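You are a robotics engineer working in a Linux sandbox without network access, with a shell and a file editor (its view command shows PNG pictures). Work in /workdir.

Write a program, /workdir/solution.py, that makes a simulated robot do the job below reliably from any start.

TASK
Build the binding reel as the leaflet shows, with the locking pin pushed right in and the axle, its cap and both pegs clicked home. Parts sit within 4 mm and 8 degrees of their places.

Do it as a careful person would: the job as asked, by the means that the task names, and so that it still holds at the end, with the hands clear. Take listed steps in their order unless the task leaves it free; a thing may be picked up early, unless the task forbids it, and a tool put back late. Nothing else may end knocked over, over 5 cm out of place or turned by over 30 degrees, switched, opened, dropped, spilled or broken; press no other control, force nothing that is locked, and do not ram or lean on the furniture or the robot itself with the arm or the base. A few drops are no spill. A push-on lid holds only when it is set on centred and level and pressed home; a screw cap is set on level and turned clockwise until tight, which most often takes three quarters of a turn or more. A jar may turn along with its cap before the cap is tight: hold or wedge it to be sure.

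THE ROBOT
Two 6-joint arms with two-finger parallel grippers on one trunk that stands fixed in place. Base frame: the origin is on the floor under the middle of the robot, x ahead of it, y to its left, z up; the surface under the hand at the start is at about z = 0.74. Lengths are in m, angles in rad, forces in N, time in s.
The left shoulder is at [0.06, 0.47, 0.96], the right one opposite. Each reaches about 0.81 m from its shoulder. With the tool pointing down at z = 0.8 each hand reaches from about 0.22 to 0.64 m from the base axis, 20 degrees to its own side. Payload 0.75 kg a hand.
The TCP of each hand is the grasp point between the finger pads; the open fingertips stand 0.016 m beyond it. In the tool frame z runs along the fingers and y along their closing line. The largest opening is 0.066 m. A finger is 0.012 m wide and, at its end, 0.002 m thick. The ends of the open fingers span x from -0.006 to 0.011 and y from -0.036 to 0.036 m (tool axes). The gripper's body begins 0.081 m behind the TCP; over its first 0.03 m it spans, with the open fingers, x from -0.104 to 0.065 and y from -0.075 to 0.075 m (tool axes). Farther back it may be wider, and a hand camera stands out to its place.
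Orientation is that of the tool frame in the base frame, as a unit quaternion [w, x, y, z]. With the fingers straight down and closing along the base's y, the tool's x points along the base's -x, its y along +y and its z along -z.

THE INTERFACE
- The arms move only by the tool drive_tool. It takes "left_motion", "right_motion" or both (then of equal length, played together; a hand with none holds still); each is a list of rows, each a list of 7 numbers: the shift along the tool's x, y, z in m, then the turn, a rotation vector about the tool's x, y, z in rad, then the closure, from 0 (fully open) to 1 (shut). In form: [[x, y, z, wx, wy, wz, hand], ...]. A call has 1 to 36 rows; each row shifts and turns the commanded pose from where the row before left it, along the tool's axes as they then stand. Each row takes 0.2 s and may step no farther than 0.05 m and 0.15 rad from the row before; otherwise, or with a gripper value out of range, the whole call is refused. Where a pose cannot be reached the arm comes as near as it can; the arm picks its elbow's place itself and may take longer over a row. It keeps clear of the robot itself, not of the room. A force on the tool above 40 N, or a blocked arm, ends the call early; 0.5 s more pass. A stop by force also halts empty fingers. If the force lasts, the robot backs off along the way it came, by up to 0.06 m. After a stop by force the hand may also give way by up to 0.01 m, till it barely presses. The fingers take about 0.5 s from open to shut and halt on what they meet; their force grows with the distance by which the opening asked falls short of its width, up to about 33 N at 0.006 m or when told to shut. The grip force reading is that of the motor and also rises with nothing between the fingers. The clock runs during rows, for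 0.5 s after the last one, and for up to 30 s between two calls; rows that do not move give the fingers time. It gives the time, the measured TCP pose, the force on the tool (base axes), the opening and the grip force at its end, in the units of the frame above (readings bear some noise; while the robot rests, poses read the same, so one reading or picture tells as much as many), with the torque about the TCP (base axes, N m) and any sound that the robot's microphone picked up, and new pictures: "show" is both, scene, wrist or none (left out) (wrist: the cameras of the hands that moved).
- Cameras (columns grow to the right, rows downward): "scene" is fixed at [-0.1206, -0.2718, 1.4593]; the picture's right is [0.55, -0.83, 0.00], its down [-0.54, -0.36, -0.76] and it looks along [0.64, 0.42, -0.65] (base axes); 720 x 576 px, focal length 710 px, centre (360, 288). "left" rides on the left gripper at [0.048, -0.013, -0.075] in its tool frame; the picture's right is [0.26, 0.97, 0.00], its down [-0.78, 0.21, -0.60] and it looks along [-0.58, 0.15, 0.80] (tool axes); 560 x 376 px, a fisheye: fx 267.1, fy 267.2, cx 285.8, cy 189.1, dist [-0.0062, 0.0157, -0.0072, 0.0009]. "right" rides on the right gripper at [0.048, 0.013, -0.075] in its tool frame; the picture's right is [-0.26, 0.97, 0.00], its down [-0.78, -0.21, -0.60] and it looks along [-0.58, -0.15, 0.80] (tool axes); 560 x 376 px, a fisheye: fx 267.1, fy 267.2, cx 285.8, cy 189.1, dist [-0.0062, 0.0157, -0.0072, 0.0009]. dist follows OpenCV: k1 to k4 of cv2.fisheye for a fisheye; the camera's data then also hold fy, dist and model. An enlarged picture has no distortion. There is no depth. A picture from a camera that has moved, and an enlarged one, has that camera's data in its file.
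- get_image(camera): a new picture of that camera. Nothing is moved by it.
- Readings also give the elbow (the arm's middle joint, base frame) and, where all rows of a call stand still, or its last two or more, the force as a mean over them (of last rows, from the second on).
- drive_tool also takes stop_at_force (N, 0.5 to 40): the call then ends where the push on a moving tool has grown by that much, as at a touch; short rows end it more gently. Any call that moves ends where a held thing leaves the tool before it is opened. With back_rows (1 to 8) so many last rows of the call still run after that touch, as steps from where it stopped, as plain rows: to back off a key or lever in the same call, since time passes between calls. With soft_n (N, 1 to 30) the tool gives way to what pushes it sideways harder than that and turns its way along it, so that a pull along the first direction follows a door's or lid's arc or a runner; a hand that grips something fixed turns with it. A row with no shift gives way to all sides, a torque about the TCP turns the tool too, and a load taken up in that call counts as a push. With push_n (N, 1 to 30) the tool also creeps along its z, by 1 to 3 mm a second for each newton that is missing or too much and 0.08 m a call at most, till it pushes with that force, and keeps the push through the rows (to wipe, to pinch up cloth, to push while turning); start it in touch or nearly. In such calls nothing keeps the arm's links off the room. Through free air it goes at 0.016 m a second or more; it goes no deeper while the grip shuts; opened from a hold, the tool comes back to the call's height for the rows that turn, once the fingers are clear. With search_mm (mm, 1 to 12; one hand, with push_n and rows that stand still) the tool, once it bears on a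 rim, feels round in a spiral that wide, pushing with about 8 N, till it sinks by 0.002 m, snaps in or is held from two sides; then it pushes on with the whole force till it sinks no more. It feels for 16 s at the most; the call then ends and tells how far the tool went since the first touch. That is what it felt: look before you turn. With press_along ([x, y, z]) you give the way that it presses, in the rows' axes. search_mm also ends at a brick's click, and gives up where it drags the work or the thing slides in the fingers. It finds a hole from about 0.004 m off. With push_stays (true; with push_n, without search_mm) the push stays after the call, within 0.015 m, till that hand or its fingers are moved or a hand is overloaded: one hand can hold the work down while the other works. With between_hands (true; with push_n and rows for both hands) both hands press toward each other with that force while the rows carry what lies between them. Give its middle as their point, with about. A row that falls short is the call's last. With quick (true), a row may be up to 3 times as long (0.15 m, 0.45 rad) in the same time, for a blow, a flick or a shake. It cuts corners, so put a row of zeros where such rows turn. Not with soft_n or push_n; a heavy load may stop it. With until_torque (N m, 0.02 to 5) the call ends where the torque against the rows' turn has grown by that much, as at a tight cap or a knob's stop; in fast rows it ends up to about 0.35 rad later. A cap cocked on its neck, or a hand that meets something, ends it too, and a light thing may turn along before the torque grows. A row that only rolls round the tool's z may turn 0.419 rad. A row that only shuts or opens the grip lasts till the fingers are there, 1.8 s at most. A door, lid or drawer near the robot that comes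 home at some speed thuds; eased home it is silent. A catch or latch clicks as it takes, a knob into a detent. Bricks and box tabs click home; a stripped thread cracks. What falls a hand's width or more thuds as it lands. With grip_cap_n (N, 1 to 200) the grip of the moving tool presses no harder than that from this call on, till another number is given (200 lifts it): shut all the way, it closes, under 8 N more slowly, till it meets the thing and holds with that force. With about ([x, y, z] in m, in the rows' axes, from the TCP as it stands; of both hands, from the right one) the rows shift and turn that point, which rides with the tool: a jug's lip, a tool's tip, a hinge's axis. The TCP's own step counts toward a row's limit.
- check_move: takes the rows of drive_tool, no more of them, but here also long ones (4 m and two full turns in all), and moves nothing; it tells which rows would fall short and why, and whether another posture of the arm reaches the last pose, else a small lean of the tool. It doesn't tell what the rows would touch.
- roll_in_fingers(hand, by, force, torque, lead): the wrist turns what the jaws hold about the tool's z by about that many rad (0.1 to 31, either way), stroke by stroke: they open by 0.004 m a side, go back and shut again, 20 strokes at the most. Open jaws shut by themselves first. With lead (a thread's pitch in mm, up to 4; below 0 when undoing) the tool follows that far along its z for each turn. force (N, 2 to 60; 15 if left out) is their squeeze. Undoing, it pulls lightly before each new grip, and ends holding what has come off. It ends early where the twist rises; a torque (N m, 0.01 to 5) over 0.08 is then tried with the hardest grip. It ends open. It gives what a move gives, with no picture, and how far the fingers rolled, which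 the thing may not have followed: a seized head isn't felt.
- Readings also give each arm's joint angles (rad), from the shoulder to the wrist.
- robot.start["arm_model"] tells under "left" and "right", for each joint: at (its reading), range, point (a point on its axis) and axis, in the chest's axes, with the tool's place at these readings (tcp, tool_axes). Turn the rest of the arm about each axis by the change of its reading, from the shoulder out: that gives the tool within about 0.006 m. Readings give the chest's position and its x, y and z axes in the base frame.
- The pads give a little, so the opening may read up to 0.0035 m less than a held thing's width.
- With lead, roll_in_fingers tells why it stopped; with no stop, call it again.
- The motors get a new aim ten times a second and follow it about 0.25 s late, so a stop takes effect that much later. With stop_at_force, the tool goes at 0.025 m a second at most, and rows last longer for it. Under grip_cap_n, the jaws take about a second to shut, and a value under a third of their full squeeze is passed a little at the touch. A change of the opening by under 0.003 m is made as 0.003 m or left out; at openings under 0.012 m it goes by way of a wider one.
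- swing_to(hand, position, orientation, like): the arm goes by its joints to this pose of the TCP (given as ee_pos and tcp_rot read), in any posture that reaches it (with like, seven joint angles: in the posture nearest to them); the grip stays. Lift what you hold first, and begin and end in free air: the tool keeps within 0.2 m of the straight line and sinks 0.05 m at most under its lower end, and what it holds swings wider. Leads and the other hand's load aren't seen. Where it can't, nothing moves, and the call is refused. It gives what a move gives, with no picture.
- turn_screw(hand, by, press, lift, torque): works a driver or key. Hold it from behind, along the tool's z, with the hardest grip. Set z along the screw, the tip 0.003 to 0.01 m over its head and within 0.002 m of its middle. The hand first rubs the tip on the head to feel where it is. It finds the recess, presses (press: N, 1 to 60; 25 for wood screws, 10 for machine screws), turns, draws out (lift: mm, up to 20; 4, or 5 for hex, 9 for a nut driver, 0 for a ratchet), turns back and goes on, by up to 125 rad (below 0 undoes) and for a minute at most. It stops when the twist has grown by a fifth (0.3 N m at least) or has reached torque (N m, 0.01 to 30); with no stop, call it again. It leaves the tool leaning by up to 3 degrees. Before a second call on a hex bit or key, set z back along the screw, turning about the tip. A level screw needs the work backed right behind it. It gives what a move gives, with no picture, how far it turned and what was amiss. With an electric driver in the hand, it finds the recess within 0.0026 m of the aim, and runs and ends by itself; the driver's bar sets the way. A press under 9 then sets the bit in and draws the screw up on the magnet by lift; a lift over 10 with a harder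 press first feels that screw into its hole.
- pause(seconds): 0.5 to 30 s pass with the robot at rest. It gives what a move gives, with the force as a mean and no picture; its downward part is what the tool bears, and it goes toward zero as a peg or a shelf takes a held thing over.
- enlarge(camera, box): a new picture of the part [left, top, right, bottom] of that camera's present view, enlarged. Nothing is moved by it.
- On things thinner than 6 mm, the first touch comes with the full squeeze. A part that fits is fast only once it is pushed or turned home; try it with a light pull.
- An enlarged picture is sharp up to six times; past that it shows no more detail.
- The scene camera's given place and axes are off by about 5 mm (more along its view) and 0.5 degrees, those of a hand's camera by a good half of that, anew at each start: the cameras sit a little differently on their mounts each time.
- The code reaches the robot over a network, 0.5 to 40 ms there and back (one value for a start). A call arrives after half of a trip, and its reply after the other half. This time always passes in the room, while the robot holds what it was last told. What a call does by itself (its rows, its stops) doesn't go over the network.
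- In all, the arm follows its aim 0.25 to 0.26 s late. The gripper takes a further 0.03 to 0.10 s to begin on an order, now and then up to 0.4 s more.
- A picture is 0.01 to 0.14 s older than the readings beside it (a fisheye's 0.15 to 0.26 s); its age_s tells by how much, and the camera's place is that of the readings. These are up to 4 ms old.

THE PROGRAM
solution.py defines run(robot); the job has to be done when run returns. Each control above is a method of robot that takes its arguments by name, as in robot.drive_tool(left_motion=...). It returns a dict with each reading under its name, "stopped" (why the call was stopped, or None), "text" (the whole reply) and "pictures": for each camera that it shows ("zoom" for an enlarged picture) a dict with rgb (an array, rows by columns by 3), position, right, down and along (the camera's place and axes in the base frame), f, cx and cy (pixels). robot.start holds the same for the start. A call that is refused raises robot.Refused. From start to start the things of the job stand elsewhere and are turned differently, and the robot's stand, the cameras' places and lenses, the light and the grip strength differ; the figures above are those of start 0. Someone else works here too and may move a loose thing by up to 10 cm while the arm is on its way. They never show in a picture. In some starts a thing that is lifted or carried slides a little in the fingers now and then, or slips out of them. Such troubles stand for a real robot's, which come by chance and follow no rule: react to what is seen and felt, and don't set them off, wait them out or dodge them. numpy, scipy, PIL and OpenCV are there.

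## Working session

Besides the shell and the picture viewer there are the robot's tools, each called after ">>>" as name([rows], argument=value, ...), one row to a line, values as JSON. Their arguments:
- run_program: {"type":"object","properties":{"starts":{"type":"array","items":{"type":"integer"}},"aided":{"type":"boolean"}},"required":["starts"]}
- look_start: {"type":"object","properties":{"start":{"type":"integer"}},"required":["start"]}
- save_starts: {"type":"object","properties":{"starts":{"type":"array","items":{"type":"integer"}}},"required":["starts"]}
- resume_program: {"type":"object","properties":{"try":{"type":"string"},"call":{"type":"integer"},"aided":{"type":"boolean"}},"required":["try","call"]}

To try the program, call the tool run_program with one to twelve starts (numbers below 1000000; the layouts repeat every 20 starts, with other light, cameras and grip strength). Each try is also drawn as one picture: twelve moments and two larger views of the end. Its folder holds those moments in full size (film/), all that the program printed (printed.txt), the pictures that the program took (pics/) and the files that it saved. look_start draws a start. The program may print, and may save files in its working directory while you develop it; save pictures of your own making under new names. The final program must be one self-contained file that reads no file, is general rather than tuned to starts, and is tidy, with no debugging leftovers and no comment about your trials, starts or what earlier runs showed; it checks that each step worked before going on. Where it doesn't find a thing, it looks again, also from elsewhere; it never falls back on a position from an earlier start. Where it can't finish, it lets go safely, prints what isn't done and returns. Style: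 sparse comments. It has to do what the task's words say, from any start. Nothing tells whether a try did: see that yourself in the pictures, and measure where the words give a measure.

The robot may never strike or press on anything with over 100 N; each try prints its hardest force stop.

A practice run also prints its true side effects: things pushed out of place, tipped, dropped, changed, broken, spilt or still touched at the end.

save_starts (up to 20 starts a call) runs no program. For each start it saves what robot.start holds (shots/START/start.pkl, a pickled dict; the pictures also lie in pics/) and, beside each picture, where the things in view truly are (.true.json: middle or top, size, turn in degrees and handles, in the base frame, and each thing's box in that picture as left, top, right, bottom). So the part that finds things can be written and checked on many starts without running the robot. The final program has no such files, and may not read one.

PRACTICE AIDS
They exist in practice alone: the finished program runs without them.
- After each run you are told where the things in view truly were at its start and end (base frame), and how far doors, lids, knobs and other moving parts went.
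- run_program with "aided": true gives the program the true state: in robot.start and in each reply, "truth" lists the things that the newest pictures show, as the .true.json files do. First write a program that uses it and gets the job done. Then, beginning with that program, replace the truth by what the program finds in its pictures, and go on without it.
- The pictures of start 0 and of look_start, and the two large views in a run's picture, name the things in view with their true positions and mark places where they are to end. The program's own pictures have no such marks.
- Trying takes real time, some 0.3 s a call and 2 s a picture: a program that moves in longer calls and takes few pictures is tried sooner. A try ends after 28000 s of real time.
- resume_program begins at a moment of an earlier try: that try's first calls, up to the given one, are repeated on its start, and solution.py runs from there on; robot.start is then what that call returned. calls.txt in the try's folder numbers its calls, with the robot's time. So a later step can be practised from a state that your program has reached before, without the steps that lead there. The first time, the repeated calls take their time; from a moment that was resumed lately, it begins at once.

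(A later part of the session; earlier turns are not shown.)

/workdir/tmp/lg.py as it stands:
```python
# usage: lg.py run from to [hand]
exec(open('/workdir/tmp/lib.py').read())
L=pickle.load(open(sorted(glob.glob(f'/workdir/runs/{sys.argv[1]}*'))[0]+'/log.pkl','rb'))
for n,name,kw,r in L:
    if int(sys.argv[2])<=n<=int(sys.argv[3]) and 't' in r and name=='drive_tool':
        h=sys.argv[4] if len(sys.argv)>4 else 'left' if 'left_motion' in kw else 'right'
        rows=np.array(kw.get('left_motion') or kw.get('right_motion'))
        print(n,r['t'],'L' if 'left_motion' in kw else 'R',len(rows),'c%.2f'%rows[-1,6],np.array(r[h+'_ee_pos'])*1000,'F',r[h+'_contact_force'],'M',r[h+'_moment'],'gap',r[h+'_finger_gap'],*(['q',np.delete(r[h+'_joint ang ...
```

```bash
cd /workdir; s(){ awk "/$2/{f=1} f{print} /$3/{if(f) exit}" runs/040_start$1/trace.txt | cut -c1-${4:-190}; }; echo 44; s 44 "^fetch axle" "GAVE UP"; echo; echo 41; s 41 "^fetch axle" "GAVE UP"; echo; echo 52; s 52 "^fetch axle" "GAVE UP"; cat tmp/v.py
```

```text
44
fetch axle from red tray left 1.3 [ 0. -0. -1.]
 #308 l: red tray 0.63/164 1.7mm 0.3d; red tray 0.63/165 1.8mm 0.3d; axle 0.73/334 0.7mm 0.8d
  trim 0.8516718522631117
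  gap 0.009 off [-0.58 -0.31 -0.03 -0.24 -0.48 -0.03]
   #313 drive_tool ['stopped in row 5 (left hand): the held thing left the tool; the commanded pose is now the measured one'] stopped in row 5 (left hand): the held thing left the tool; the 
Trying again: the left arm was stopped: stopped in row 5 (left hand): the held thing left the tool; the commanded pose is now the measured one.
SEARCH axle [0.45 0.51 0.81]
 #320 find s axle True 0.56/45 0.59/45 0.62/47 0.51/44 0.67/50 0.59/46 0.60/46 0.52/37 err [141.97 353.04  -3.88]
 #324 l: base 0.93/330 0.2mm 0.1d; red tray 0.83/77 1.0mm 0.1d; green tray 0.98/33 0.5mm 0.1d
 #327 find l axle True 0.61/153 0.59/147 0.65/168 0.59/162 0.13/50 0.07/31 0.19/75 0.07/38 err [131.55 383.49  18.48]
Trying again: the axle lies where the fingers can't take it.
Trying again: the axle lies where the fingers can't take it.
  TRUE axle age 0 [  67.16 -381.42  -97.  ] tilt 90 base [0.458, 0.151, 0.766] 176.0
== axle call 332 t 555.7 real 1279 cpu 126
GAVE UP axle the axle lies where the fingers can't take it

41
fetch axle from red tray left 1.3 [-0. -0. -1.]
 #306 l: red tray 0.60/161 1.4mm 0.3d; red tray 0.60/160 1.3mm 0.3d; axle 0.77/357 0.8mm 1.1d
  trim 0.40886668970445367
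  gap 0.0089 off [-0.33  0.72  0.55  0.06  0.22 -0.05]
 #316 l: axle 0.74/319 0.3mm 0.2d
  in hand [-1.1  -0.03  0.39  0.08  0.28  0.17]
place axle 1.0 [-0.03 -0.17 -0.99]
   #317 drive_tool ['heard: thud', 'stopped in row 21 (left hand): the held thing left the tool; the commanded pose is now the measured one'] stopped in row 21 (left hand): the held thing le
Trying again: the left arm was stopped: stopped in row 21 (left hand): the held thing left the tool; the commanded pose is now the measured one.
SEARCH axle [0.39 0.07 0.86]
 #323 find s axle True 0.42/21 0.56/27 - 0.37/17 - 0.53/39 0.55/39 0.53/37 err [-292.51   -0.58   22.38]
 #326 r: base 0.90/197 6.1mm 1.8d; red tray -; green tray 0.71/114 1.1mm 0.3d
 #329 find r axle True 0.59/200 0.63/207 0.49/160 0.40/124 0.45/131 0.46/157 0.36/121 0.62/200 err [-289.66  -33.51   21.67]
Trying again: the axle lies where the fingers can't take it.
Trying again: the axle lies where the fingers can't take it.
  TRUE axle age 0 [ 44.75  21.88 -93.  ] tilt 92 base [0.393, 0.092, 0.766] 173.0
== axle call 335 t 569.7 real 1271 cpu 145
GAVE UP axle the axle lies where the fingers can't take it

52
fetch axle from red tray left 1.3 [-0. -0. -1.]
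 #260 l: red tray 0.76/199 2.0mm 0.4d; axle 0.67/276 3.0mm 0.8d
  trim 0.8393315041989402
  gap 0.0087 off [-0.48 -0.03 -0.13 -0.46 -0.34 -0.08]
 #267 l: axle 0.84/152 2.2mm 1.6d
  in hand [ 1.65 -0.11 -0.08 -0.18 -1.06 -0.17]
place axle 1.0 [ 0.08 -0.94 -0.34]
   #268 drive_tool ['stopped in row 12 (left hand): the held thing left the tool; the commanded pose is now the measured one'] stopped in row 12 (left hand): the held thing left the tool; th
Trying again: the left arm was stopped: stopped in row 12 (left hand): the held thing left the tool; the commanded pose is now the measured one.
SEARCH axle [0.42 0.42 0.8 ]
 #274 find s axle False 0.46/46 0.62/14 0.35/25 0.63/21 0.52/26 0.44/41 0.43/22 0.60/29 err [  19.  218. 1695.]
 #278 find l axle True 0.62/23 0.73/28 0.30/14 0.38/22 0.76/18 0.59/56 0.65/64 0.17/3 err [-7.23  0.05 -2.78]
 #281 l: base 1.00/43 0.6mm 0.1d; red tray 0.91/337 1.4mm 0.1d; green tray -
 #284 find l axle False 0.50/201 0.39/162 0.31/114 0.44/179 0.41/158 0.20/66 0.13/41 0.24/50 err [-7.42  0.21 -2.87]
 #287 find l axle True 0.73/32 0.67/24 0.60/25 0.51/19 0.64/66 0.32/25 0.46/34 0.53/51 err [ 41.67 135.02   4.93]
 #290 l: base 0.97/233 0.3mm 0.3d; red tray 0.91/55 1.8mm 0.2d; green tray 0.84/92 2.5mm 0.8d
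 #293 find l axle True 0.57/264 0.58/262 0.59/244 0.63/249 0.60/270 0.59/255 0.25/127 0.36/148 err [-12.42 116.69 -19.7 ]
fetch axle from None left 1.2 [ 0.15 -0.63 -0.76]
 #298 l: axle 0.61/257 1.4mm 0.3d; axle 0.61/271 4.6mm 0.8d
  trim 0.8225514627742802
  gap 0.0 off [-0.31 -0.16  0.15  0.4  -0.25 -0.08]
Trying again: the fingers missed the axle.
fetch axle from None left 1.2 [ 0.15 -0.63 -0.76]
 #312 l: axle 0.59/259 1.3mm 1.8d; axle 0.56/260 9.0mm 5.0d
  trim 0.7317780498806806
  gap 0.0 off [-0.15 -0.91  1.05  0.72 -0.21  0.15]
Trying again: the fingers missed the axle.
fetch axle from None left 1.14 [ 0.12 -0.76 -0.64]
 #326 l: axle 0.50/249 5.7mm 4.0d; axle 0.53/244 5.7mm 1.8d; axle 0.55/309 16.2mm 11.6d
  trim 0.9083819316007522
  gap 0.0 off [-0.59 -0.27  0.41  0.3  -0.16  0.36]
  TRUE axle age 0 [  53.26 -234.   -115.  ] tilt 92 base [0.445, 0.208, 0.766] -176.0
== axle call 331 t 550.0 real 1199 cpu 126
GAVE UP axle the fingers missed the axle
# usage: v.py run size look[:pic] ...   overlays of the estimates after each look -> tmp/a.png
exec(open('/workdir/tmp/lib.py').read())
def mk(cls,d): o=cls.__new__(cls); o.__dict__.update(d); return o
def load_look(run,n,after=True):
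    d=sorted(glob.glob(f'/workdir/runs/{run}*'))[0]+'/looks/%04d'%n
    cam,w,pics=pickle.load(open(d+'.pkl','rb'))
    if after and os.path.exists(d+'.after'): w=pickle.load(open(d+'.after','rb'))
    out=[]
    for p in pics:
        p=mk(Picture,p); p.rgb=(cv2.imdecode(p.rgb,1)[...,::-1] if p.rgb.dtype==np.uint8 else p.rgb).astype(np.float32); p.tone=np.log(p.rgb+25); out.append(p)
    return cam,mk(World,w),out
def shown(cam,W,pic,raw=False,hands=False):
    if raw: return np.clip(pic.rgb,0,255).astype(np.uint8)[...,::-1].copy()
    V=inv(W.pose(cam+' camera')); B={n:(s,V@T) for n,(s,T) in W.bodies().items()}
    return draw(pic,[v for n,v in B.items() if 'arm' not in n and (hands or n not in SIDE)],others=[v for n,v in B.items() if 'arm' in n or (n in SIDE and not hands)])
if __name__=='__main__':
    run,size=sys.argv[1],int(sys.argv[2]); ims=[]
    for a in sys.argv[3:]:
        raw='r' in a; hands='h' in a; before='b' in a; a=a.strip('rhb'); n,_,i=a.partition(':')
        cam,W,pics=load_look(run,int(n),not before)
        for k in ([int(i)] if i else range(len(pics))):
            k=min(k,len(pics)-1); im=shown(cam,W,pics[k],raw,hands)
            if not raw and size<500:
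                r=shown(cam,W,pics[k],True); m=cv2.dilate((im!=r).any(2).astype(np.uint8),np.ones((2,2)))>0
                g=(im[...,1]==255)&(im[...,0]==0); g=cv2.dilate(g.astype(np.uint8),np.ones((2,2)))>0
                r[m]=(255,0,255); r[g]=(0,255,0); im=r
            cv2.putText(im,f'{n} {cam}',(5,25),0,.8,(255,255,0),2); ims.append(im)
    mont(ims,1400//size,'/workdir/tmp/a.png',size)
```

```bash
cd /workdir; rm -f tmp/a.png; python3 tmp/v.py 040_start52 460 278:0r 284:1r 284:1 293:1 287:0r 274:0r; cat src/vision.py src/colours.py
```

```text
class Picture:
    def __init__(self, data, white=(1, 1, 1)):
        self.rgb = np.asarray(data["rgb"], np.float32)[..., :3] / np.asarray(white, np.float32)
        self.tone = np.log(self.rgb + 25)
        self.size = np.array(self.rgb.shape[1::-1])
        self.f = np.array([data["f"], data.get("fy", data["f"])])
        self.centre = np.array([data["cx"], data["cy"]]) - 0.5
        self.dist = np.asarray(data["dist"]) if data.get("model") == "fisheye" else None
        u, _, v = np.linalg.svd(np.c_[data["right"], data["down"], data["along"]])
        self.pose = pose(data["position"], u @ v)

    def reduced(self, k):
        small = copy.copy(self)
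        small.size = self.size // k
        w, h = small.size * k
        small.rgb = cv2.resize(self.rgb[:h, :w], tuple(small.size), interpolation=cv2.INTER_AREA)
        small.tone, small.f, small.centre = np.log(small.rgb + 25), self.f / k, (self.centre + 0.5) / k - 0.5
        return small

    def project(self, p):
        if self.dist is None:
            return p[..., :2] / np.maximum(p[..., 2:], 1e-4) * self.f + self.centre
        r = np.linalg.norm(p[..., :2], axis=-1, keepdims=True) + 1e-9
        a = np.minimum(np.arctan2(r, p[..., 2:]), 1.7)
        return p[..., :2] / r * a * np.polyval(np.r_[self.dist[::-1], 1], a * a) * self.f + self.centre

    def rays(self, px):
        m = (np.asarray(px, float) - self.centre) / self.f
        if self.dist is None:
            return unit(np.concatenate([m, np.ones_like(m[..., :1])], -1))
        r = np.linalg.norm(m, axis=-1, keepdims=True) + 1e-9
        a = r
        for _ in range(5):
            a = r / np.polyval(np.r_[self.dist[::-1], 1], a * a)
        return np.concatenate([m / r * np.sin(a), np.cos(a)], -1)

    def shows(self, px, margin=3):
        ok = ((px > margin) & (px < self.size - 1 - margin)).all(-1)
        if self.dist is not None:
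            ok &= np.linalg.norm(px - self.centre, axis=-1) < 0.5 * self.size[0] - margin
        return ok

    def sample(self, image, px):
        px = px.astype(np.float32)
        return cv2.remap(image, px[..., 0], px[..., 1], cv2.INTER_LINEAR, borderMode=cv2.BORDER_REPLICATE)


def visible_edges(pic, shape, M, others, spacing=4.0):
    """The edge points of a shape at pose M (camera frame) that neither it nor the others hide."""
    eye = inv(M)[:3, 3]
    p, d, weight, hole, edge = shape.edges(eye, spacing * max(np.linalg.norm(eye - shape.middle), 0.05) / pic.f[0])
    c = at(M, p)
    px = pic.project(c)
    along = (pic.project(at(M, p + 1e-4 * d)) - px) / 1e-4
    depth = np.linalg.norm(c, axis=1)
    keep = (c[:, 2] > 0.01) & pic.shows(px) & (np.linalg.norm(along, axis=1) > 0.12 * pic.f[0] / depth)
    p, weight, hole, edge, c, px, along, depth = (a[keep] for a in (p, weight, hole, edge, c, px, along, depth))
    along = unit(along)
    normal = along[:, ::-1] * (1, -1)
    n = len(p)
    rays = np.vstack([unit(c), pic.rays(px - 2.5 * normal), pic.rays(px + 2.5 * normal)])
    near, colour = shape.first_hit(eye, rays @ M[:3, :3])
    keep = near[:n] > depth - 0.0008
    for other, N in others:
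        t = other.first_hit(inv(N)[:3, 3], rays @ N[:3, :3])[0].reshape(3, n)
        keep &= (t[0] > depth - 0.0008) & (t[1:] > depth - 0.004).all(0)
    colour = colour[n:].reshape(2, n).T
    colour[hole] = 0
    grad = np.stack([(normal * (pic.project(c + 1e-5 * a) - px)).sum(1) / 1e-5 for a in M[:3, :3].T], 1)
    J = np.c_[grad, np.cross(p, grad)]
    return {k: v[keep] for k, v in dict(p=p, px=px, normal=normal, along=along, J=J, weight=weight,
                                        colour=colour, edge=edge).items()}


def edge_peaks(pic, e, reach, count=6):
    """For each edge point, offsets and strengths of the likeliest picture edges across it."""
    s = np.arange(-reach - 3, reach + 4)
    line = e["px"][:, None] + s[None, :, None] * e["normal"][:, None]
    a, b, c = (pic.sample(pic.tone, line + k * e["along"][:, None]) for k in (-1.2, 0, 1.2))
    tone = (a + b + c) / 3
    across = np.linalg.norm(tone[:, 2:] - tone[:, :-2], axis=2)
    skew = np.linalg.norm((c - a)[:, :-2] + (c - a)[:, 1:-1] + (c - a)[:, 2:], axis=2) / 3.6
    lo, g, hi = across[:, 1:-3], across[:, 2:-2], across[:, 3:-1]
    offset = s[3:-3] + 0.5 * (lo - hi) / np.minimum(lo - 2 * g + hi, -1e-6)
    strength = ((g > lo) & (g >= hi) & (g > 0.03)) * g * g / (g * g + 0.1 ** 2)
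    strength = strength / (1 + (skew[:, 2:-2] / (0.45 * g + 1e-6)) ** 4) * pic.shows(line[:, 3:-3])
    rgb = np.exp(tone) - 25
    for side, part in enumerate((slice(1, -5), slice(5, -1))):
        for colour in set(e["colour"][:, side]) - {0}:
            i = e["colour"][:, side] == colour
            strength[i] *= 0.05 + 0.95 * looks_like(rgb[i, part], colour)
    best = np.argsort(-strength, axis=1)[:, :count]
    return np.take_along_axis(offset, best, 1), np.take_along_axis(strength, best, 1)


def settle(J, offset, strength, weight, prior, mean, starts, widths):
    """From each start, the pose step that best lays the model's edges on picture edges."""
    x = starts
    outer = (J[:, :, None] * J[:, None, :]).reshape(len(J), 36)
    for width in widths:
        gap = offset - (x @ J.T)[..., None]
        like = strength * np.exp(-0.5 * np.minimum((gap / np.reshape(width, (-1, 1))) ** 2, 60))
        total = like.sum(2) + 0.12
        w = like.sum(2) / total * weight / width ** 2
        pull = (like * offset).sum(2) / total * weight / width ** 2
        H = (w @ outer).reshape(-1, 6, 6)
        x = np.linalg.solve(H + prior, (pull @ J + prior @ mean)[..., None])[..., 0]
    gain = (np.log((like.max(2) + 0.12) / 0.12) * weight).sum(1)
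    return x, gain - 0.5 * np.einsum("ki,ij,kj->k", x - mean, prior, x - mean), H, like.max(2)


def step_of(M, N):
    D = inv(M) @ N
    return np.r_[D[:3, 3], rotvec(D[:3, :3])]


def stepped(M, x):
    return M @ pose(x[:3], rot(x[3:]))


Fit = namedtuple("Fit", "pose info pull share support")


def fit(pics, shape, M0, cov, others=(), tries=40):
    """Fit a shape's pose in the camera frame to the edges in pictures taken from one place.

    Returns a Fit, or None if too little of the shape is in view.
    """
    rng = np.random.default_rng(0)
    prior, root = np.linalg.inv(cov), np.linalg.cholesky(cov)
    M, stage, most = M0, 0, 8
    blur = shape.tolerance / np.linalg.norm(at(M0, shape.middle))
    pics = [pic.reduced(int(np.clip(blur * pic.f[0] + 0.3, 1, 4))) for pic in pics]
    while stage < 3:
        found, coarse = [], 1
        for pic in pics:
            e = visible_edges(pic, shape, M, others, 5.0 if stage == 0 else 3.0)
            if len(e["p"]) < 4:
                continue
            wide = np.percentile(np.linalg.norm(e["J"] @ root, axis=1), 80)
            k = int(min(wide / 9, np.ptp(e["px"], axis=0).max() / 50, most)) if stage == 0 else 1
            if k > 1:
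                pic, wide, coarse = pic.reduced(k), wide / k, max(coarse, k)
                e = visible_edges(pic, shape, M, others, 3.0)
            reach = int(np.clip(3 * wide, 6, 60)) if stage == 0 else 10 - 3 * stage
            if len(e["p"]):
                found.append((e["J"], *edge_peaks(pic, e, reach, 6 if stage == 0 else 3), e["weight"],
                              np.bincount(e["edge"])[e["edge"]], np.linalg.norm(e["J"][:, :3], axis=1)))
        if sum(len(f[0]) for f in found) < 12:
            return None
        J, offset, strength, weight, members, scale = map(np.concatenate, zip(*found))
        data = J, offset, strength, weight / np.sqrt(members), prior, step_of(M, M0)
        if stage == 0:
            spread = np.linalg.norm(J @ root, axis=1)
            x = np.vstack([np.zeros(6), rng.normal(size=(tries - 1, 6)) @ root.T * 1.2])
            x, score = settle(*data, x, [np.hypot(k * np.minimum(spread, 40), 1.3)
                                         for k in (0.4, 0.3, 0.2, 0.12, 0.06, 0.03, 0)])[:2]
            x = x[np.argsort(-score)[:1]]
            x = np.vstack([x, x + rng.normal(size=(tries // 2, 6)) @ root.T * min(0.5, 3 / np.median(spread))])
            widths = (1.6, 1.3, 1.0, 1.0, 0.8)
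        else:
            x, widths = np.zeros((1, 6)), (1.3, 1.0, 0.8, 0.8) if stage == 1 else (0.8, 0.6, 0.6)
        x, score, H, like = settle(*data, x, widths)
        best = np.argmax(score)
        M = stepped(M, x[best])
        if stage == 0 and most > 0 and (coarse > 1 or np.abs(J @ x[best]).max() > 10):
            root, most = np.linalg.cholesky(np.linalg.inv(prior + H[best] / 60)), coarse // 3
        else:
            stage += 1
    gap = offset - (J @ x[best])[:, None]
    gap = np.take_along_axis(gap, np.argmax(strength * np.exp(-gap ** 2), 1)[:, None], 1)[:, 0]
    match = like[best] / (like[best] + 0.12) * weight
    # The points of one edge share their errors, both of the picture and of the shape's measures.
    w = match / (0.3 + members * (0.15 ** 2 + (shape.tolerance * scale) ** 2))
    return Fit(M, (J.T * w) @ J, (J.T * w) @ gap, np.average(like[best] > 0.15, weights=weight), match.sum())


def adjoint(T):
    R, p = T[:3, :3], T[:3, 3]
    return np.block([[R, np.cross(p, R.T).T], [np.zeros((3, 3)), R]])


def doubt(shift, turn):
    """A pose's covariance from spreads in mm and degrees, one value or one for each axis."""
    return np.diag(np.r_[np.broadcast_to(shift, 3) / 1000, np.radians(np.broadcast_to(turn, 3))] ** 2)


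def carried(cov, T):
    A = adjoint(T)
    return A @ cov @ A.T


# Hue range in degrees and least saturation; steel mirrors its surroundings and has no colour.
ANY, WOOD, WALNUT, TEAL, YELLOW, RED, BRASS, GREEN, PINK, BLACK = range(10)
COLOURS = {WOOD: (24, 42, 0.25), WALNUT: (5, 36, 0.1), TEAL: (150, 195, 0.2), YELLOW: (38, 58, 0.45),
           RED: (-14, 13, 0.5), BRASS: (20, 62, 0.35), GREEN: (80, 145, 0.13), PINK: (-20, 12, 0.22)}


def looks_like(rgb, colour):
    """From 0 to 1, how well each pixel has that colour."""
    hsv = cv2.cvtColor(np.clip(rgb, 0, None).astype(np.float32) / 255, cv2.COLOR_RGB2HSV)
    hue, sat, value = (hsv[..., 0] + 60) % 360 - 60, hsv[..., 1], hsv[..., 2]
    if colour == BLACK:
        return np.clip((0.5 - value) / 0.1, 0, 1) * np.clip((0.09 - sat * value) / 0.04, 0, 1)
    low, high, least = COLOURS[colour]
    return np.clip(np.minimum(hue - low, high - hue) / 5 + 1, 0, 1) * np.clip((sat - least) / 0.08 + 1, 0, 1)
```

View /workdir/tmp/a.png

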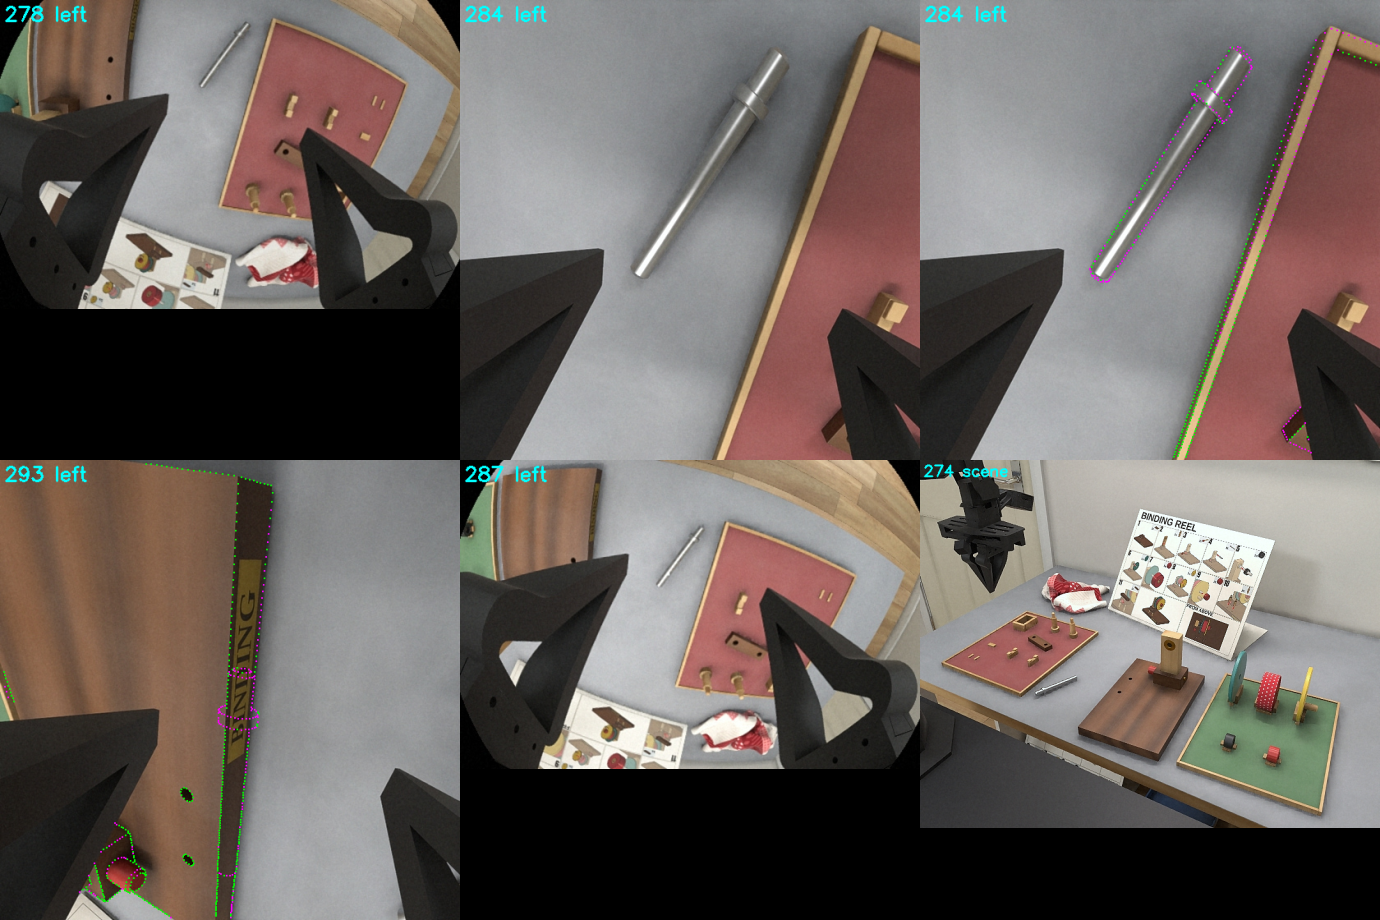

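```bash
cd /workdir; s(){ awk "/$2/{f=1} f{print} /$3/{if(f) exit}" runs/040_start$1/trace.txt | cut -c1-${4:-190}; }; echo 57; s 57 "^fetch bar" "GAVE UP"; grep "find . bar" runs/040_start57/trace.txt runs/040_start49/trace.txt; echo; echo 50; s 50 "^fetch axle" "GAVE UP" 150 | grep -v "^  press" | head -70; ls runs/040_start49/looks | head -20
```

```text
57
fetch bar from None right 0.03 [-0.02  0.   -1.  ]
 #752 r: bar 0.56/251 4.7mm 11.2d; bar 0.77/353 15.8mm 2.0d
  trim 0.8093064541329237
  gap 0.0 off [-0.31 -0.37 -0.68  0.27 -0.55  0.08]
Trying again: the fingers missed the bar.
fetch bar from None right 0.03 [-0.05  0.04 -1.  ]
 #769 r: bar 0.76/339 10.6mm 1.2d
  trim 0.8572007339245866
  gap 0.0 off [ 0.75 -0.55  0.05  0.38 -0.21 -0.14]
Trying again: the fingers missed the bar.
fetch bar from None right 0.03 [-0.04  0.06 -1.  ]
 #781 r: bar 0.57/258 2.4mm 3.3d; bar 0.60/277 7.0mm 2.3d
  trim 0.7779737934443033
  gap 0.0 off [-1.14  0.12  0.05 -0.12 -0.68 -0.2 ]
  TRUE bar age 0 [ -10.02 -310.41  -43.95] tilt 0 base [0.44, 0.122, 0.766] 178.0
== bar call 786 t 1107.9 real 2513 cpu 227
GAVE UP bar the fingers missed the bar
runs/040_start57/trace.txt: #39 find s bar True 0.41/28 0.42/28 0.72/51 0.72/26 0.39/28 0.35/26 0.38/29 0.39/29 err [208.34 649.96   4.21]
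runs/040_start57/trace.txt: #45 find r bar True 0.82/149 0.83/156 0.36/116 0.36/120 0.79/141 0.75/118 0.14/69 0.14/68 err [212.85 627.79  -2.6 ]
runs/040_start49/trace.txt: #39 find s bar True 0.47/36 0.48/37 0.54/40 0.43/33 0.51/37 0.53/38 0.28/22 0.29/24 err [-192.55  333.98    6.48]
runs/040_start49/trace.txt: #45 find l bar True 0.46/169 0.46/173 0.55/138 0.61/251 0.40/98 0.27/111 0.31/134 0.32/134 err [-192.27  327.01    2.2 ]

50
fetch axle from red tray left 1.29 [-0.17 -0.   -0.98]
 #291 l: red tray 0.66/177 2.4mm 0.4d; axle 0.62/284 0.8mm 1.7d; axle 0.62/277 0.9mm 2.3d
  trim 0.5206857953643614
  gap 0.0088 off [-0.01 -0.09 -0.11 -0.24  0.15  0.31]
 #298 l: axle 0.62/286 0.6mm 1.5d; axle 0.64/284 0.6mm 1.7d
  in hand [ 0.28 -0.31 -0.44  0.47  1.03  0.79]
place axle 1.0 [-0.02  0.51 -0.86]
 #302 l: base 0.89/117 1.0mm 0.3d; post 0.57/294 2.4mm 0.6d; post 0.64/312 3.0mm 1.0d; axle 0.70/305 0.4mm 1.8d
 #306 s: base 0.96/602 0.3mm 0.0d; post 0.76/452 0.8mm 0.6d; axle 0.83/271 0.4mm 1.5d
 #309 l: base 0.86/107 0.4mm 0.2d; post 0.67/280 1.8mm 0.9d; axle 0.73/349 0.5mm 0.5d
  miss [2.01 0.44 3.46] [-0.5  -1.34 -0.64] ['scene', 'left']
  trim 0.994704610272645
 #329 r: base 0.44/120 34.6mm 3.6d; base 0.44/120 34.5mm 3.7d; base 0.44/120 34.6mm 3.7d; post 0.58/277 41.3mm 4.5d; post 0.55/272 37.5mm 2.9d; axle 0
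 #332 s: base 0.97/599 0.3mm 0.1d; post 0.77/452 0.7mm 0.5d; axle 0.35/146 1.3mm 3.4d; axle 0.34/146 1.1mm 3.2d; axle 0.54/182 19.6mm 3.7d
 #335 l: base 0.76/108 0.3mm 0.1d; post 0.62/268 1.7mm 0.8d; post 0.62/271 2.1mm 0.9d; axle 0.30/102 1.0mm 0.8d; axle 0.46/206 13.6mm 9.6d; axle 0.27/
  miss [14.    2.29  2.93] [ 1.78 -1.33 -0.24] ['right']
  trim 0.4234282466597941
 #340 r: base 0.08/20 0.3mm 0.1d; base 0.43/73 18.3mm 0.7d; base 0.44/80 16.1mm 1.0d; post 0.43/243 2.8mm 0.5d; post 0.43/241 1.4mm 2.0d; post 0.76/39
 #343 s: base 0.96/600 0.3mm 0.0d; post 0.46/259 1.4mm 0.2d; post 0.82/445 6.0mm 1.9d; axle 0.25/106 0.3mm 1.0d; axle 0.52/174 10.0mm 3.1d; axle 0.57/
 #346 l: base 0.80/111 0.1mm 0.1d; post 0.05/23 0.3mm 0.0d; post 0.58/184 7.0mm 2.0d; post 0.63/192 7.9mm 2.5d; axle 0.33/136 1.9mm 1.8d; axle 0.45/22
  miss [-7.09  2.81  2.98] [-0.09 -1.76 -0.1 ] ['right']
  trim 0.3052787391880892
 #351 r: base 0.12/32 2.0mm 0.3d; base 0.53/100 14.2mm 1.0d; base 0.82/123 16.2mm 1.5d; post 0.80/445 7.0mm 1.3d; axle 0.66/156 0.9mm 2.2d; axle 0.77/
 #354 s: base 0.16/135 2.9mm 0.7d; base 0.88/579 15.8mm 1.0d; post 0.78/445 2.8mm 1.0d; axle 0.41/152 1.9mm 1.0d; axle 0.78/258 4.9mm 5.5d
 #357 l: base 0.83/108 1.1mm 0.1d; post 0.68/198 1.7mm 0.7d; axle 0.75/364 1.2mm 1.1d
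  miss [-6.97 -3.95 -1.19] [-2.97 -0.68  0.87] ['right', 'scene', 'left']
  trim 0.5520393395094939
 #363 r: base 0.12/34 1.2mm 0.1d; base 0.87/154 14.4mm 1.2d; post 0.77/447 2.8mm 0.3d; axle 0.66/163 4.6mm 1.0d; axle 0.68/162 4.6mm 2.2d
 #366 s: base 0.19/152 2.5mm 0.4d; base 0.89/584 14.4mm 1.2d; post 0.78/455 1.1mm 0.6d; axle 0.32/123 1.7mm 0.6d; axle 0.82/270 4.5mm 1.0d
 #369 l: base 0.85/105 0.2mm 0.1d; post 0.62/232 0.7mm 0.5d; post 0.65/237 1.0mm 0.7d; axle 0.75/342 1.0mm 0.9d
  miss [-0.19  0.21  0.91] [-0.26 -0.16  0.24] ['right', 'scene', 'left']
 #374 l: base 0.87/129 0.6mm 0.1d; post 0.69/218 1.0mm 0.6d; axle 0.77/301 0.4mm 0.9d
  engaged [-0.01 -1.33  4.29]
hold down 0.46941899395177 [0.11 0.07 0.02] [-0.27  0.63 -0.73]
Trying again: no room to hold the base down.
 #386 l: base 0.88/489 0.9mm 0.4d; post 0.69/181 1.8mm 1.5d; axle 0.72/294 3.6mm 2.6d
 #389 s: base 0.95/624 0.7mm 0.2d; post 0.79/433 0.5mm 0.6d; axle 0.78/286 0.9mm 1.7d
  proud 3.2099773260481945 [-1.07 -0.19  3.21 -0.35  2.77 -0.03] False
push axle left 0.49 [ 0.71  0.09 -0.7 ]
 #396 l: base 0.90/619 1.6mm 0.2d; post 0.47/56 0.3mm 0.2d; post 0.47/56 0.9mm 1.3d; post 0.50/57 1.4mm 1.7d; axle -
hold down 0.8528908109555864 [0.03 0.07 0.02] [ 0.08  0.68 -0.73]
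  holding [-2.2, -2.5, 19.1] [ 1.77  4.99  9.87  1.3  -0.45 -0.35]
 #420 l: base 0.90/570 0.7mm 0.1d; post 0.51/61 0.7mm 0.9d; post 0.53/64 1.2mm 1.7d; post 0.56/65 3.4mm 4.5d; axle -
 #423 s: base 0.95/633 0.8mm 0.1d; post 0.79/421 0.4mm 0.5d; axle 0.84/298 2.3mm 1.7d
  proud 2.2102640654391097 [-0.4   0.35  2.21  0.66  1.39  0.  ] False
push axle left 0.49 [ 0.71  0.09 -0.7 ]
 #430 l: base 0.92/604 0.5mm 0.1d; post 0.48/55 0.1mm 0.2d; post 0.48/58 0.8mm 1.7d; post 0.43/58 3.7mm 3.9d; axle -
hold down 0.8584687081688 [0.03 0.07 0.02] [ 0.08  0.68 -0.73]
  holding [-2.6, -5.5, 20.7] [ 1.02  4.33 10.09  0.88 -0.42 -0.18]
 #452 l: base 0.91/574 0.6mm 0.1d; post 0.51/57 0.4mm 0.7d; post 0.52/59 0.6mm 1.2d; post 0.49/58 2.9mm 4.0d; axle -
 #455 s: base 0.96/634 0.6mm 0.0d; post 0.82/426 0.4mm 0.6d; axle 0.83/298 2.2mm 1.7d
  proud 2.2026125774673035 [-0.34  0.33  2.2   0.65  1.39  0.  ] False
push axle left 0.49 [ 0.71  0.09 -0.7 ]
 #462 l: base 0.92/603 0.2mm 0.0d; post 0.42/49 0.2mm 0.2d; post 0.42/49 0.6mm 1.1d; post 0.50/54 1.7mm 2.8d; axle -
hold down 0.8635323990013861 [0.03 0.07 0.02] [ 0.08  0.68 -0.73]
  holding [-2.2, -4.3, 19.6] [ 3.01  4.3   9.79  1.24 -0.71 -0.25]
 #482 l: base 0.90/583 0.8mm 0.1d; post 0.61/73 0.8mm 1.6d; post 0.61/73 1.0mm 1.7d; axle -
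 #485 s: base 0.95/640 0.7mm 0.1d; post 0.77/416 0.5mm 1.3d; axle 0.83/299 2.1mm 1.5d
  proud 2.0864836520844654 [-0.34  0.31  2.09  0.51  1.29  0.  ] False
push axle left 0.49 [ 0.71  0.09 -0.7 ]
 #492 l: base 0.92/600 0.3mm 0.1d; post 0.42/53 0.3mm 0.3d; post 0.46/56 1.1mm 2.2d; post 0.48/54 3.2mm 4.3d; axle -
hold down 0.8982500288113898 [-0.01  0.07  0.02] [ 0.41  0.55 -0.73]
   #499 drive_tool ['right hand out of reach, approached as far as the arm can: row 29 (row 29: the arm would meet the other arm; short by 0.004 m and
Trying again: the right arm fell short.
 #505 l: base 0.91/601 0.6mm 0.1d; post 0.45/55 0.4mm 0.2d; post 0.47/55 0.6mm 1.6d; post 0.46/52 2.5mm 3.5d; axle -
 #508 s: base 0.96/636 0.4mm 0.0d; post 0.75/418 0.5mm 0.3d; axle 0.79/292 0.5mm 0.2d
  proud 2.1096089801053415 [-0.33  0.36  2.11  0.43  1.4   0.  ] False
push axle left 0.49 [ 0.71  0.09 -0.7 ]
 #515 l: base 0.92/603 0.1mm 0.0d; post 0.38/49 0.5mm 0.2d; post 0.47/52 0.9mm 1.3d; post 0.54/67 2.4mm 3.8d; axle -
hold down 0.8835742875217034 [-0.01  0.07  0.02] [ 0.41  0.55 -0.73]
0004.after
0004.pkl
0008.after
0008.pkl
0012.after
0012.pkl
0016.after
0016.pkl
0018.after
0018.pkl
0022.after
0022.pkl
0025.after
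0025.pkl
0027.after
0027.pkl
0030.after
0030.pkl
0033.after
0033.pkl
```

```bash
cd /workdir; s(){ awk "/$2/{f=1} f{print} /$3/{if(f) exit}" runs/040_start$1/trace.txt | cut -c1-${4:-190}; }; s 50 "^push axle" "#423" 150; python3 tmp/lg.py 040_start50 397 417; rm -f tmp/a.png; python3 tmp/v.py 040_start50 460 329:0 329:1 396:0r 423:0 420:1 423:1r
```

```text
push axle left 0.49 [ 0.71  0.09 -0.7 ]
 #396 l: base 0.90/619 1.6mm 0.2d; post 0.47/56 0.3mm 0.2d; post 0.47/56 0.9mm 1.3d; post 0.50/57 1.4mm 1.7d; axle -
  press 3.4 1.5 off [-1.08 -1.46  1.73] F [-0.94 -2.32  1.03] 
  press -2.0 1.5 off [-1.37  0.8  -1.5 ] F [-1.5  -2.67  3.81] 
hold down 0.8528908109555864 [0.03 0.07 0.02] [ 0.08  0.68 -0.73]
  holding [-2.2, -2.5, 19.1] [ 1.77  4.99  9.87  1.3  -0.45 -0.35]
  press -3.8 4 off [-2.76  2.57 -3.58] F [-1.49  2.62  4.62] 
  press -5.1 7 off [-3.01  2.6  -4.29] F [-4.55 -0.88 10.48] 
  press -5.8 9 off [-2.78  2.4  -4.3 ] F [-5.05 -2.97 10.03] 
  press -5.8 11 off [-3.2   2.61 -5.12] F [-5.86 -2.06 14.93] 
  press -6.6 13 off [-3.18  2.88 -5.21] F [-6.12 -4.1  17.09] 
  press -6.7 16 off [-3.41  2.92 -5.68] F [-6.39 -3.76 20.19] 
  press -7.2 19 off [-3.8   3.08 -6.21] F [-5.81 -1.6  21.84] 
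  press -7.7 22 off [-4.31  3.03 -6.75] F [-6.82 -2.68 26.2 ] 
 #420 l: base 0.90/570 0.7mm 0.1d; post 0.51/61 0.7mm 0.9d; post 0.53/64 1.2mm 1.7d; post 0.56/65 3.4mm 4.5d; axle -
 #423 s: base 0.95/633 0.8mm 0.1d; post 0.79/421 0.4mm 0.5d; axle 0.84/298 2.3mm 1.7d
397 621.5 L 4 c1.00 [297.2 183.3 864.7] F [-1.1, 2.5, 0.8] M [0.04, -0.06, 0.1] gap 0.0   
398 622.5 L 2 c1.00 [297.1 181.9 865.1] F [-0.6, 1.1, -0.4] M [0.05, -0.02, 0.03] gap 0.0   
399 623.4 L 2 c1.00 [296.7 181.7 864.7] F [-0.7, 3.0, 0.4] M [-0.02, -0.02, -0.01] gap 0.0   
400 624.6 L 3 c1.00 [303.3 183.5 865.2] F [-1.1, 2.3, 0.9] M [0.07, 0.01, 0.09] gap 0.0   
401 625.5 L 2 c1.00 [306.7 181.1 865.6] F [-3.9, 2.6, 1.4] M [0.07, -0.05, 0.08] gap 0.0   
402 634.4 R 3 c1.00 [ 312.3 -530.4 1044.1] F [-0.4, -0.8, -0.3] M [0.02, 0.03, 0.05] gap 0.0   
403 641.0 R 28 c1.00 [298.3 134.  785.7] F [-2.2, -4.5, 2.2] M [-0.1, 0.06, 0.07] gap 0.0   
404 642.2 R 3 c1.00 [301.2 139.9 773.3] F [-2.6, -4.9, 8.2] M [-0.01, 0.11, 0.12] gap 0.0   
405 643.9 R 6 c1.00 [301.6 141.8 773.2] F [-2.2, -2.5, 19.1] M [0.11, 0.09, 0.03] gap 0.0   
406 645.1 L 3 c1.00 [308.8 179.6 867.1] F [-4.6, -2.7, 1.4] M [0.02, 0.05, 0.03] gap 0.0   
407 646.2 L 3 c1.00 [309.4 179.7 867.3] F [-10.6, 0.7, 4.3] M [0.0, 0.12, 0.04] gap 0.0   
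408 647.2 L 2 c1.00 [309.5 179.7 867.1] F [-10.2, 2.8, 4.8] M [-0.03, 0.12, -0.08] gap 0.0   
409 648.1 L 2 c1.00 [310.2 179.7 867.5] F [-15.1, 1.8, 5.5] M [-0.02, 0.24, 0.01] gap 0.0   
410 649.1 L 2 c1.00 [310.4 179.4 867.4] F [-17.3, 3.8, 5.7] M [-0.01, 0.19, -0.07] gap 0.0   
411 650.0 L 2 c1.00 [310.8 179.5 867.6] F [-20.4, 3.4, 5.9] M [-0.05, 0.31, 0.0] gap 0.0   
412 651.0 L 2 c1.00 [311.3 179.2 868. ] F [-22.0, 1.2, 5.3] M [0.02, 0.21, 0.0] gap 0.0   
413 651.9 L 2 c1.00 [311.9 179.3 868.5] F [-26.4, 2.2, 6.2] M [0.01, 0.37, 0.01] gap 0.0   
414 653.0 L 3 c1.00 [308.9 176.8 868.6] F [-0.8, -0.1, 0.0] M [0.09, -0.06, 0.05] gap 0.0   
415 654.0 R 2 c1.00 [302.3 142.5 773.3] F [1.0, 0.6, 0.7] M [-0.04, 0.06, 0.09] gap 0.0   
416 656.0 R 7 c1.00 [302.8 141.3 804.3] F [1.6, 6.0, -3.2] M [0.07, 0.01, -0.05] gap 0.0   
417 657.5 L 5 c1.00 [273.8 181.1 865.4] F [1.0, -3.1, -2.2] M [-0.06, 0.0, -0.1] gap 0.0   
```

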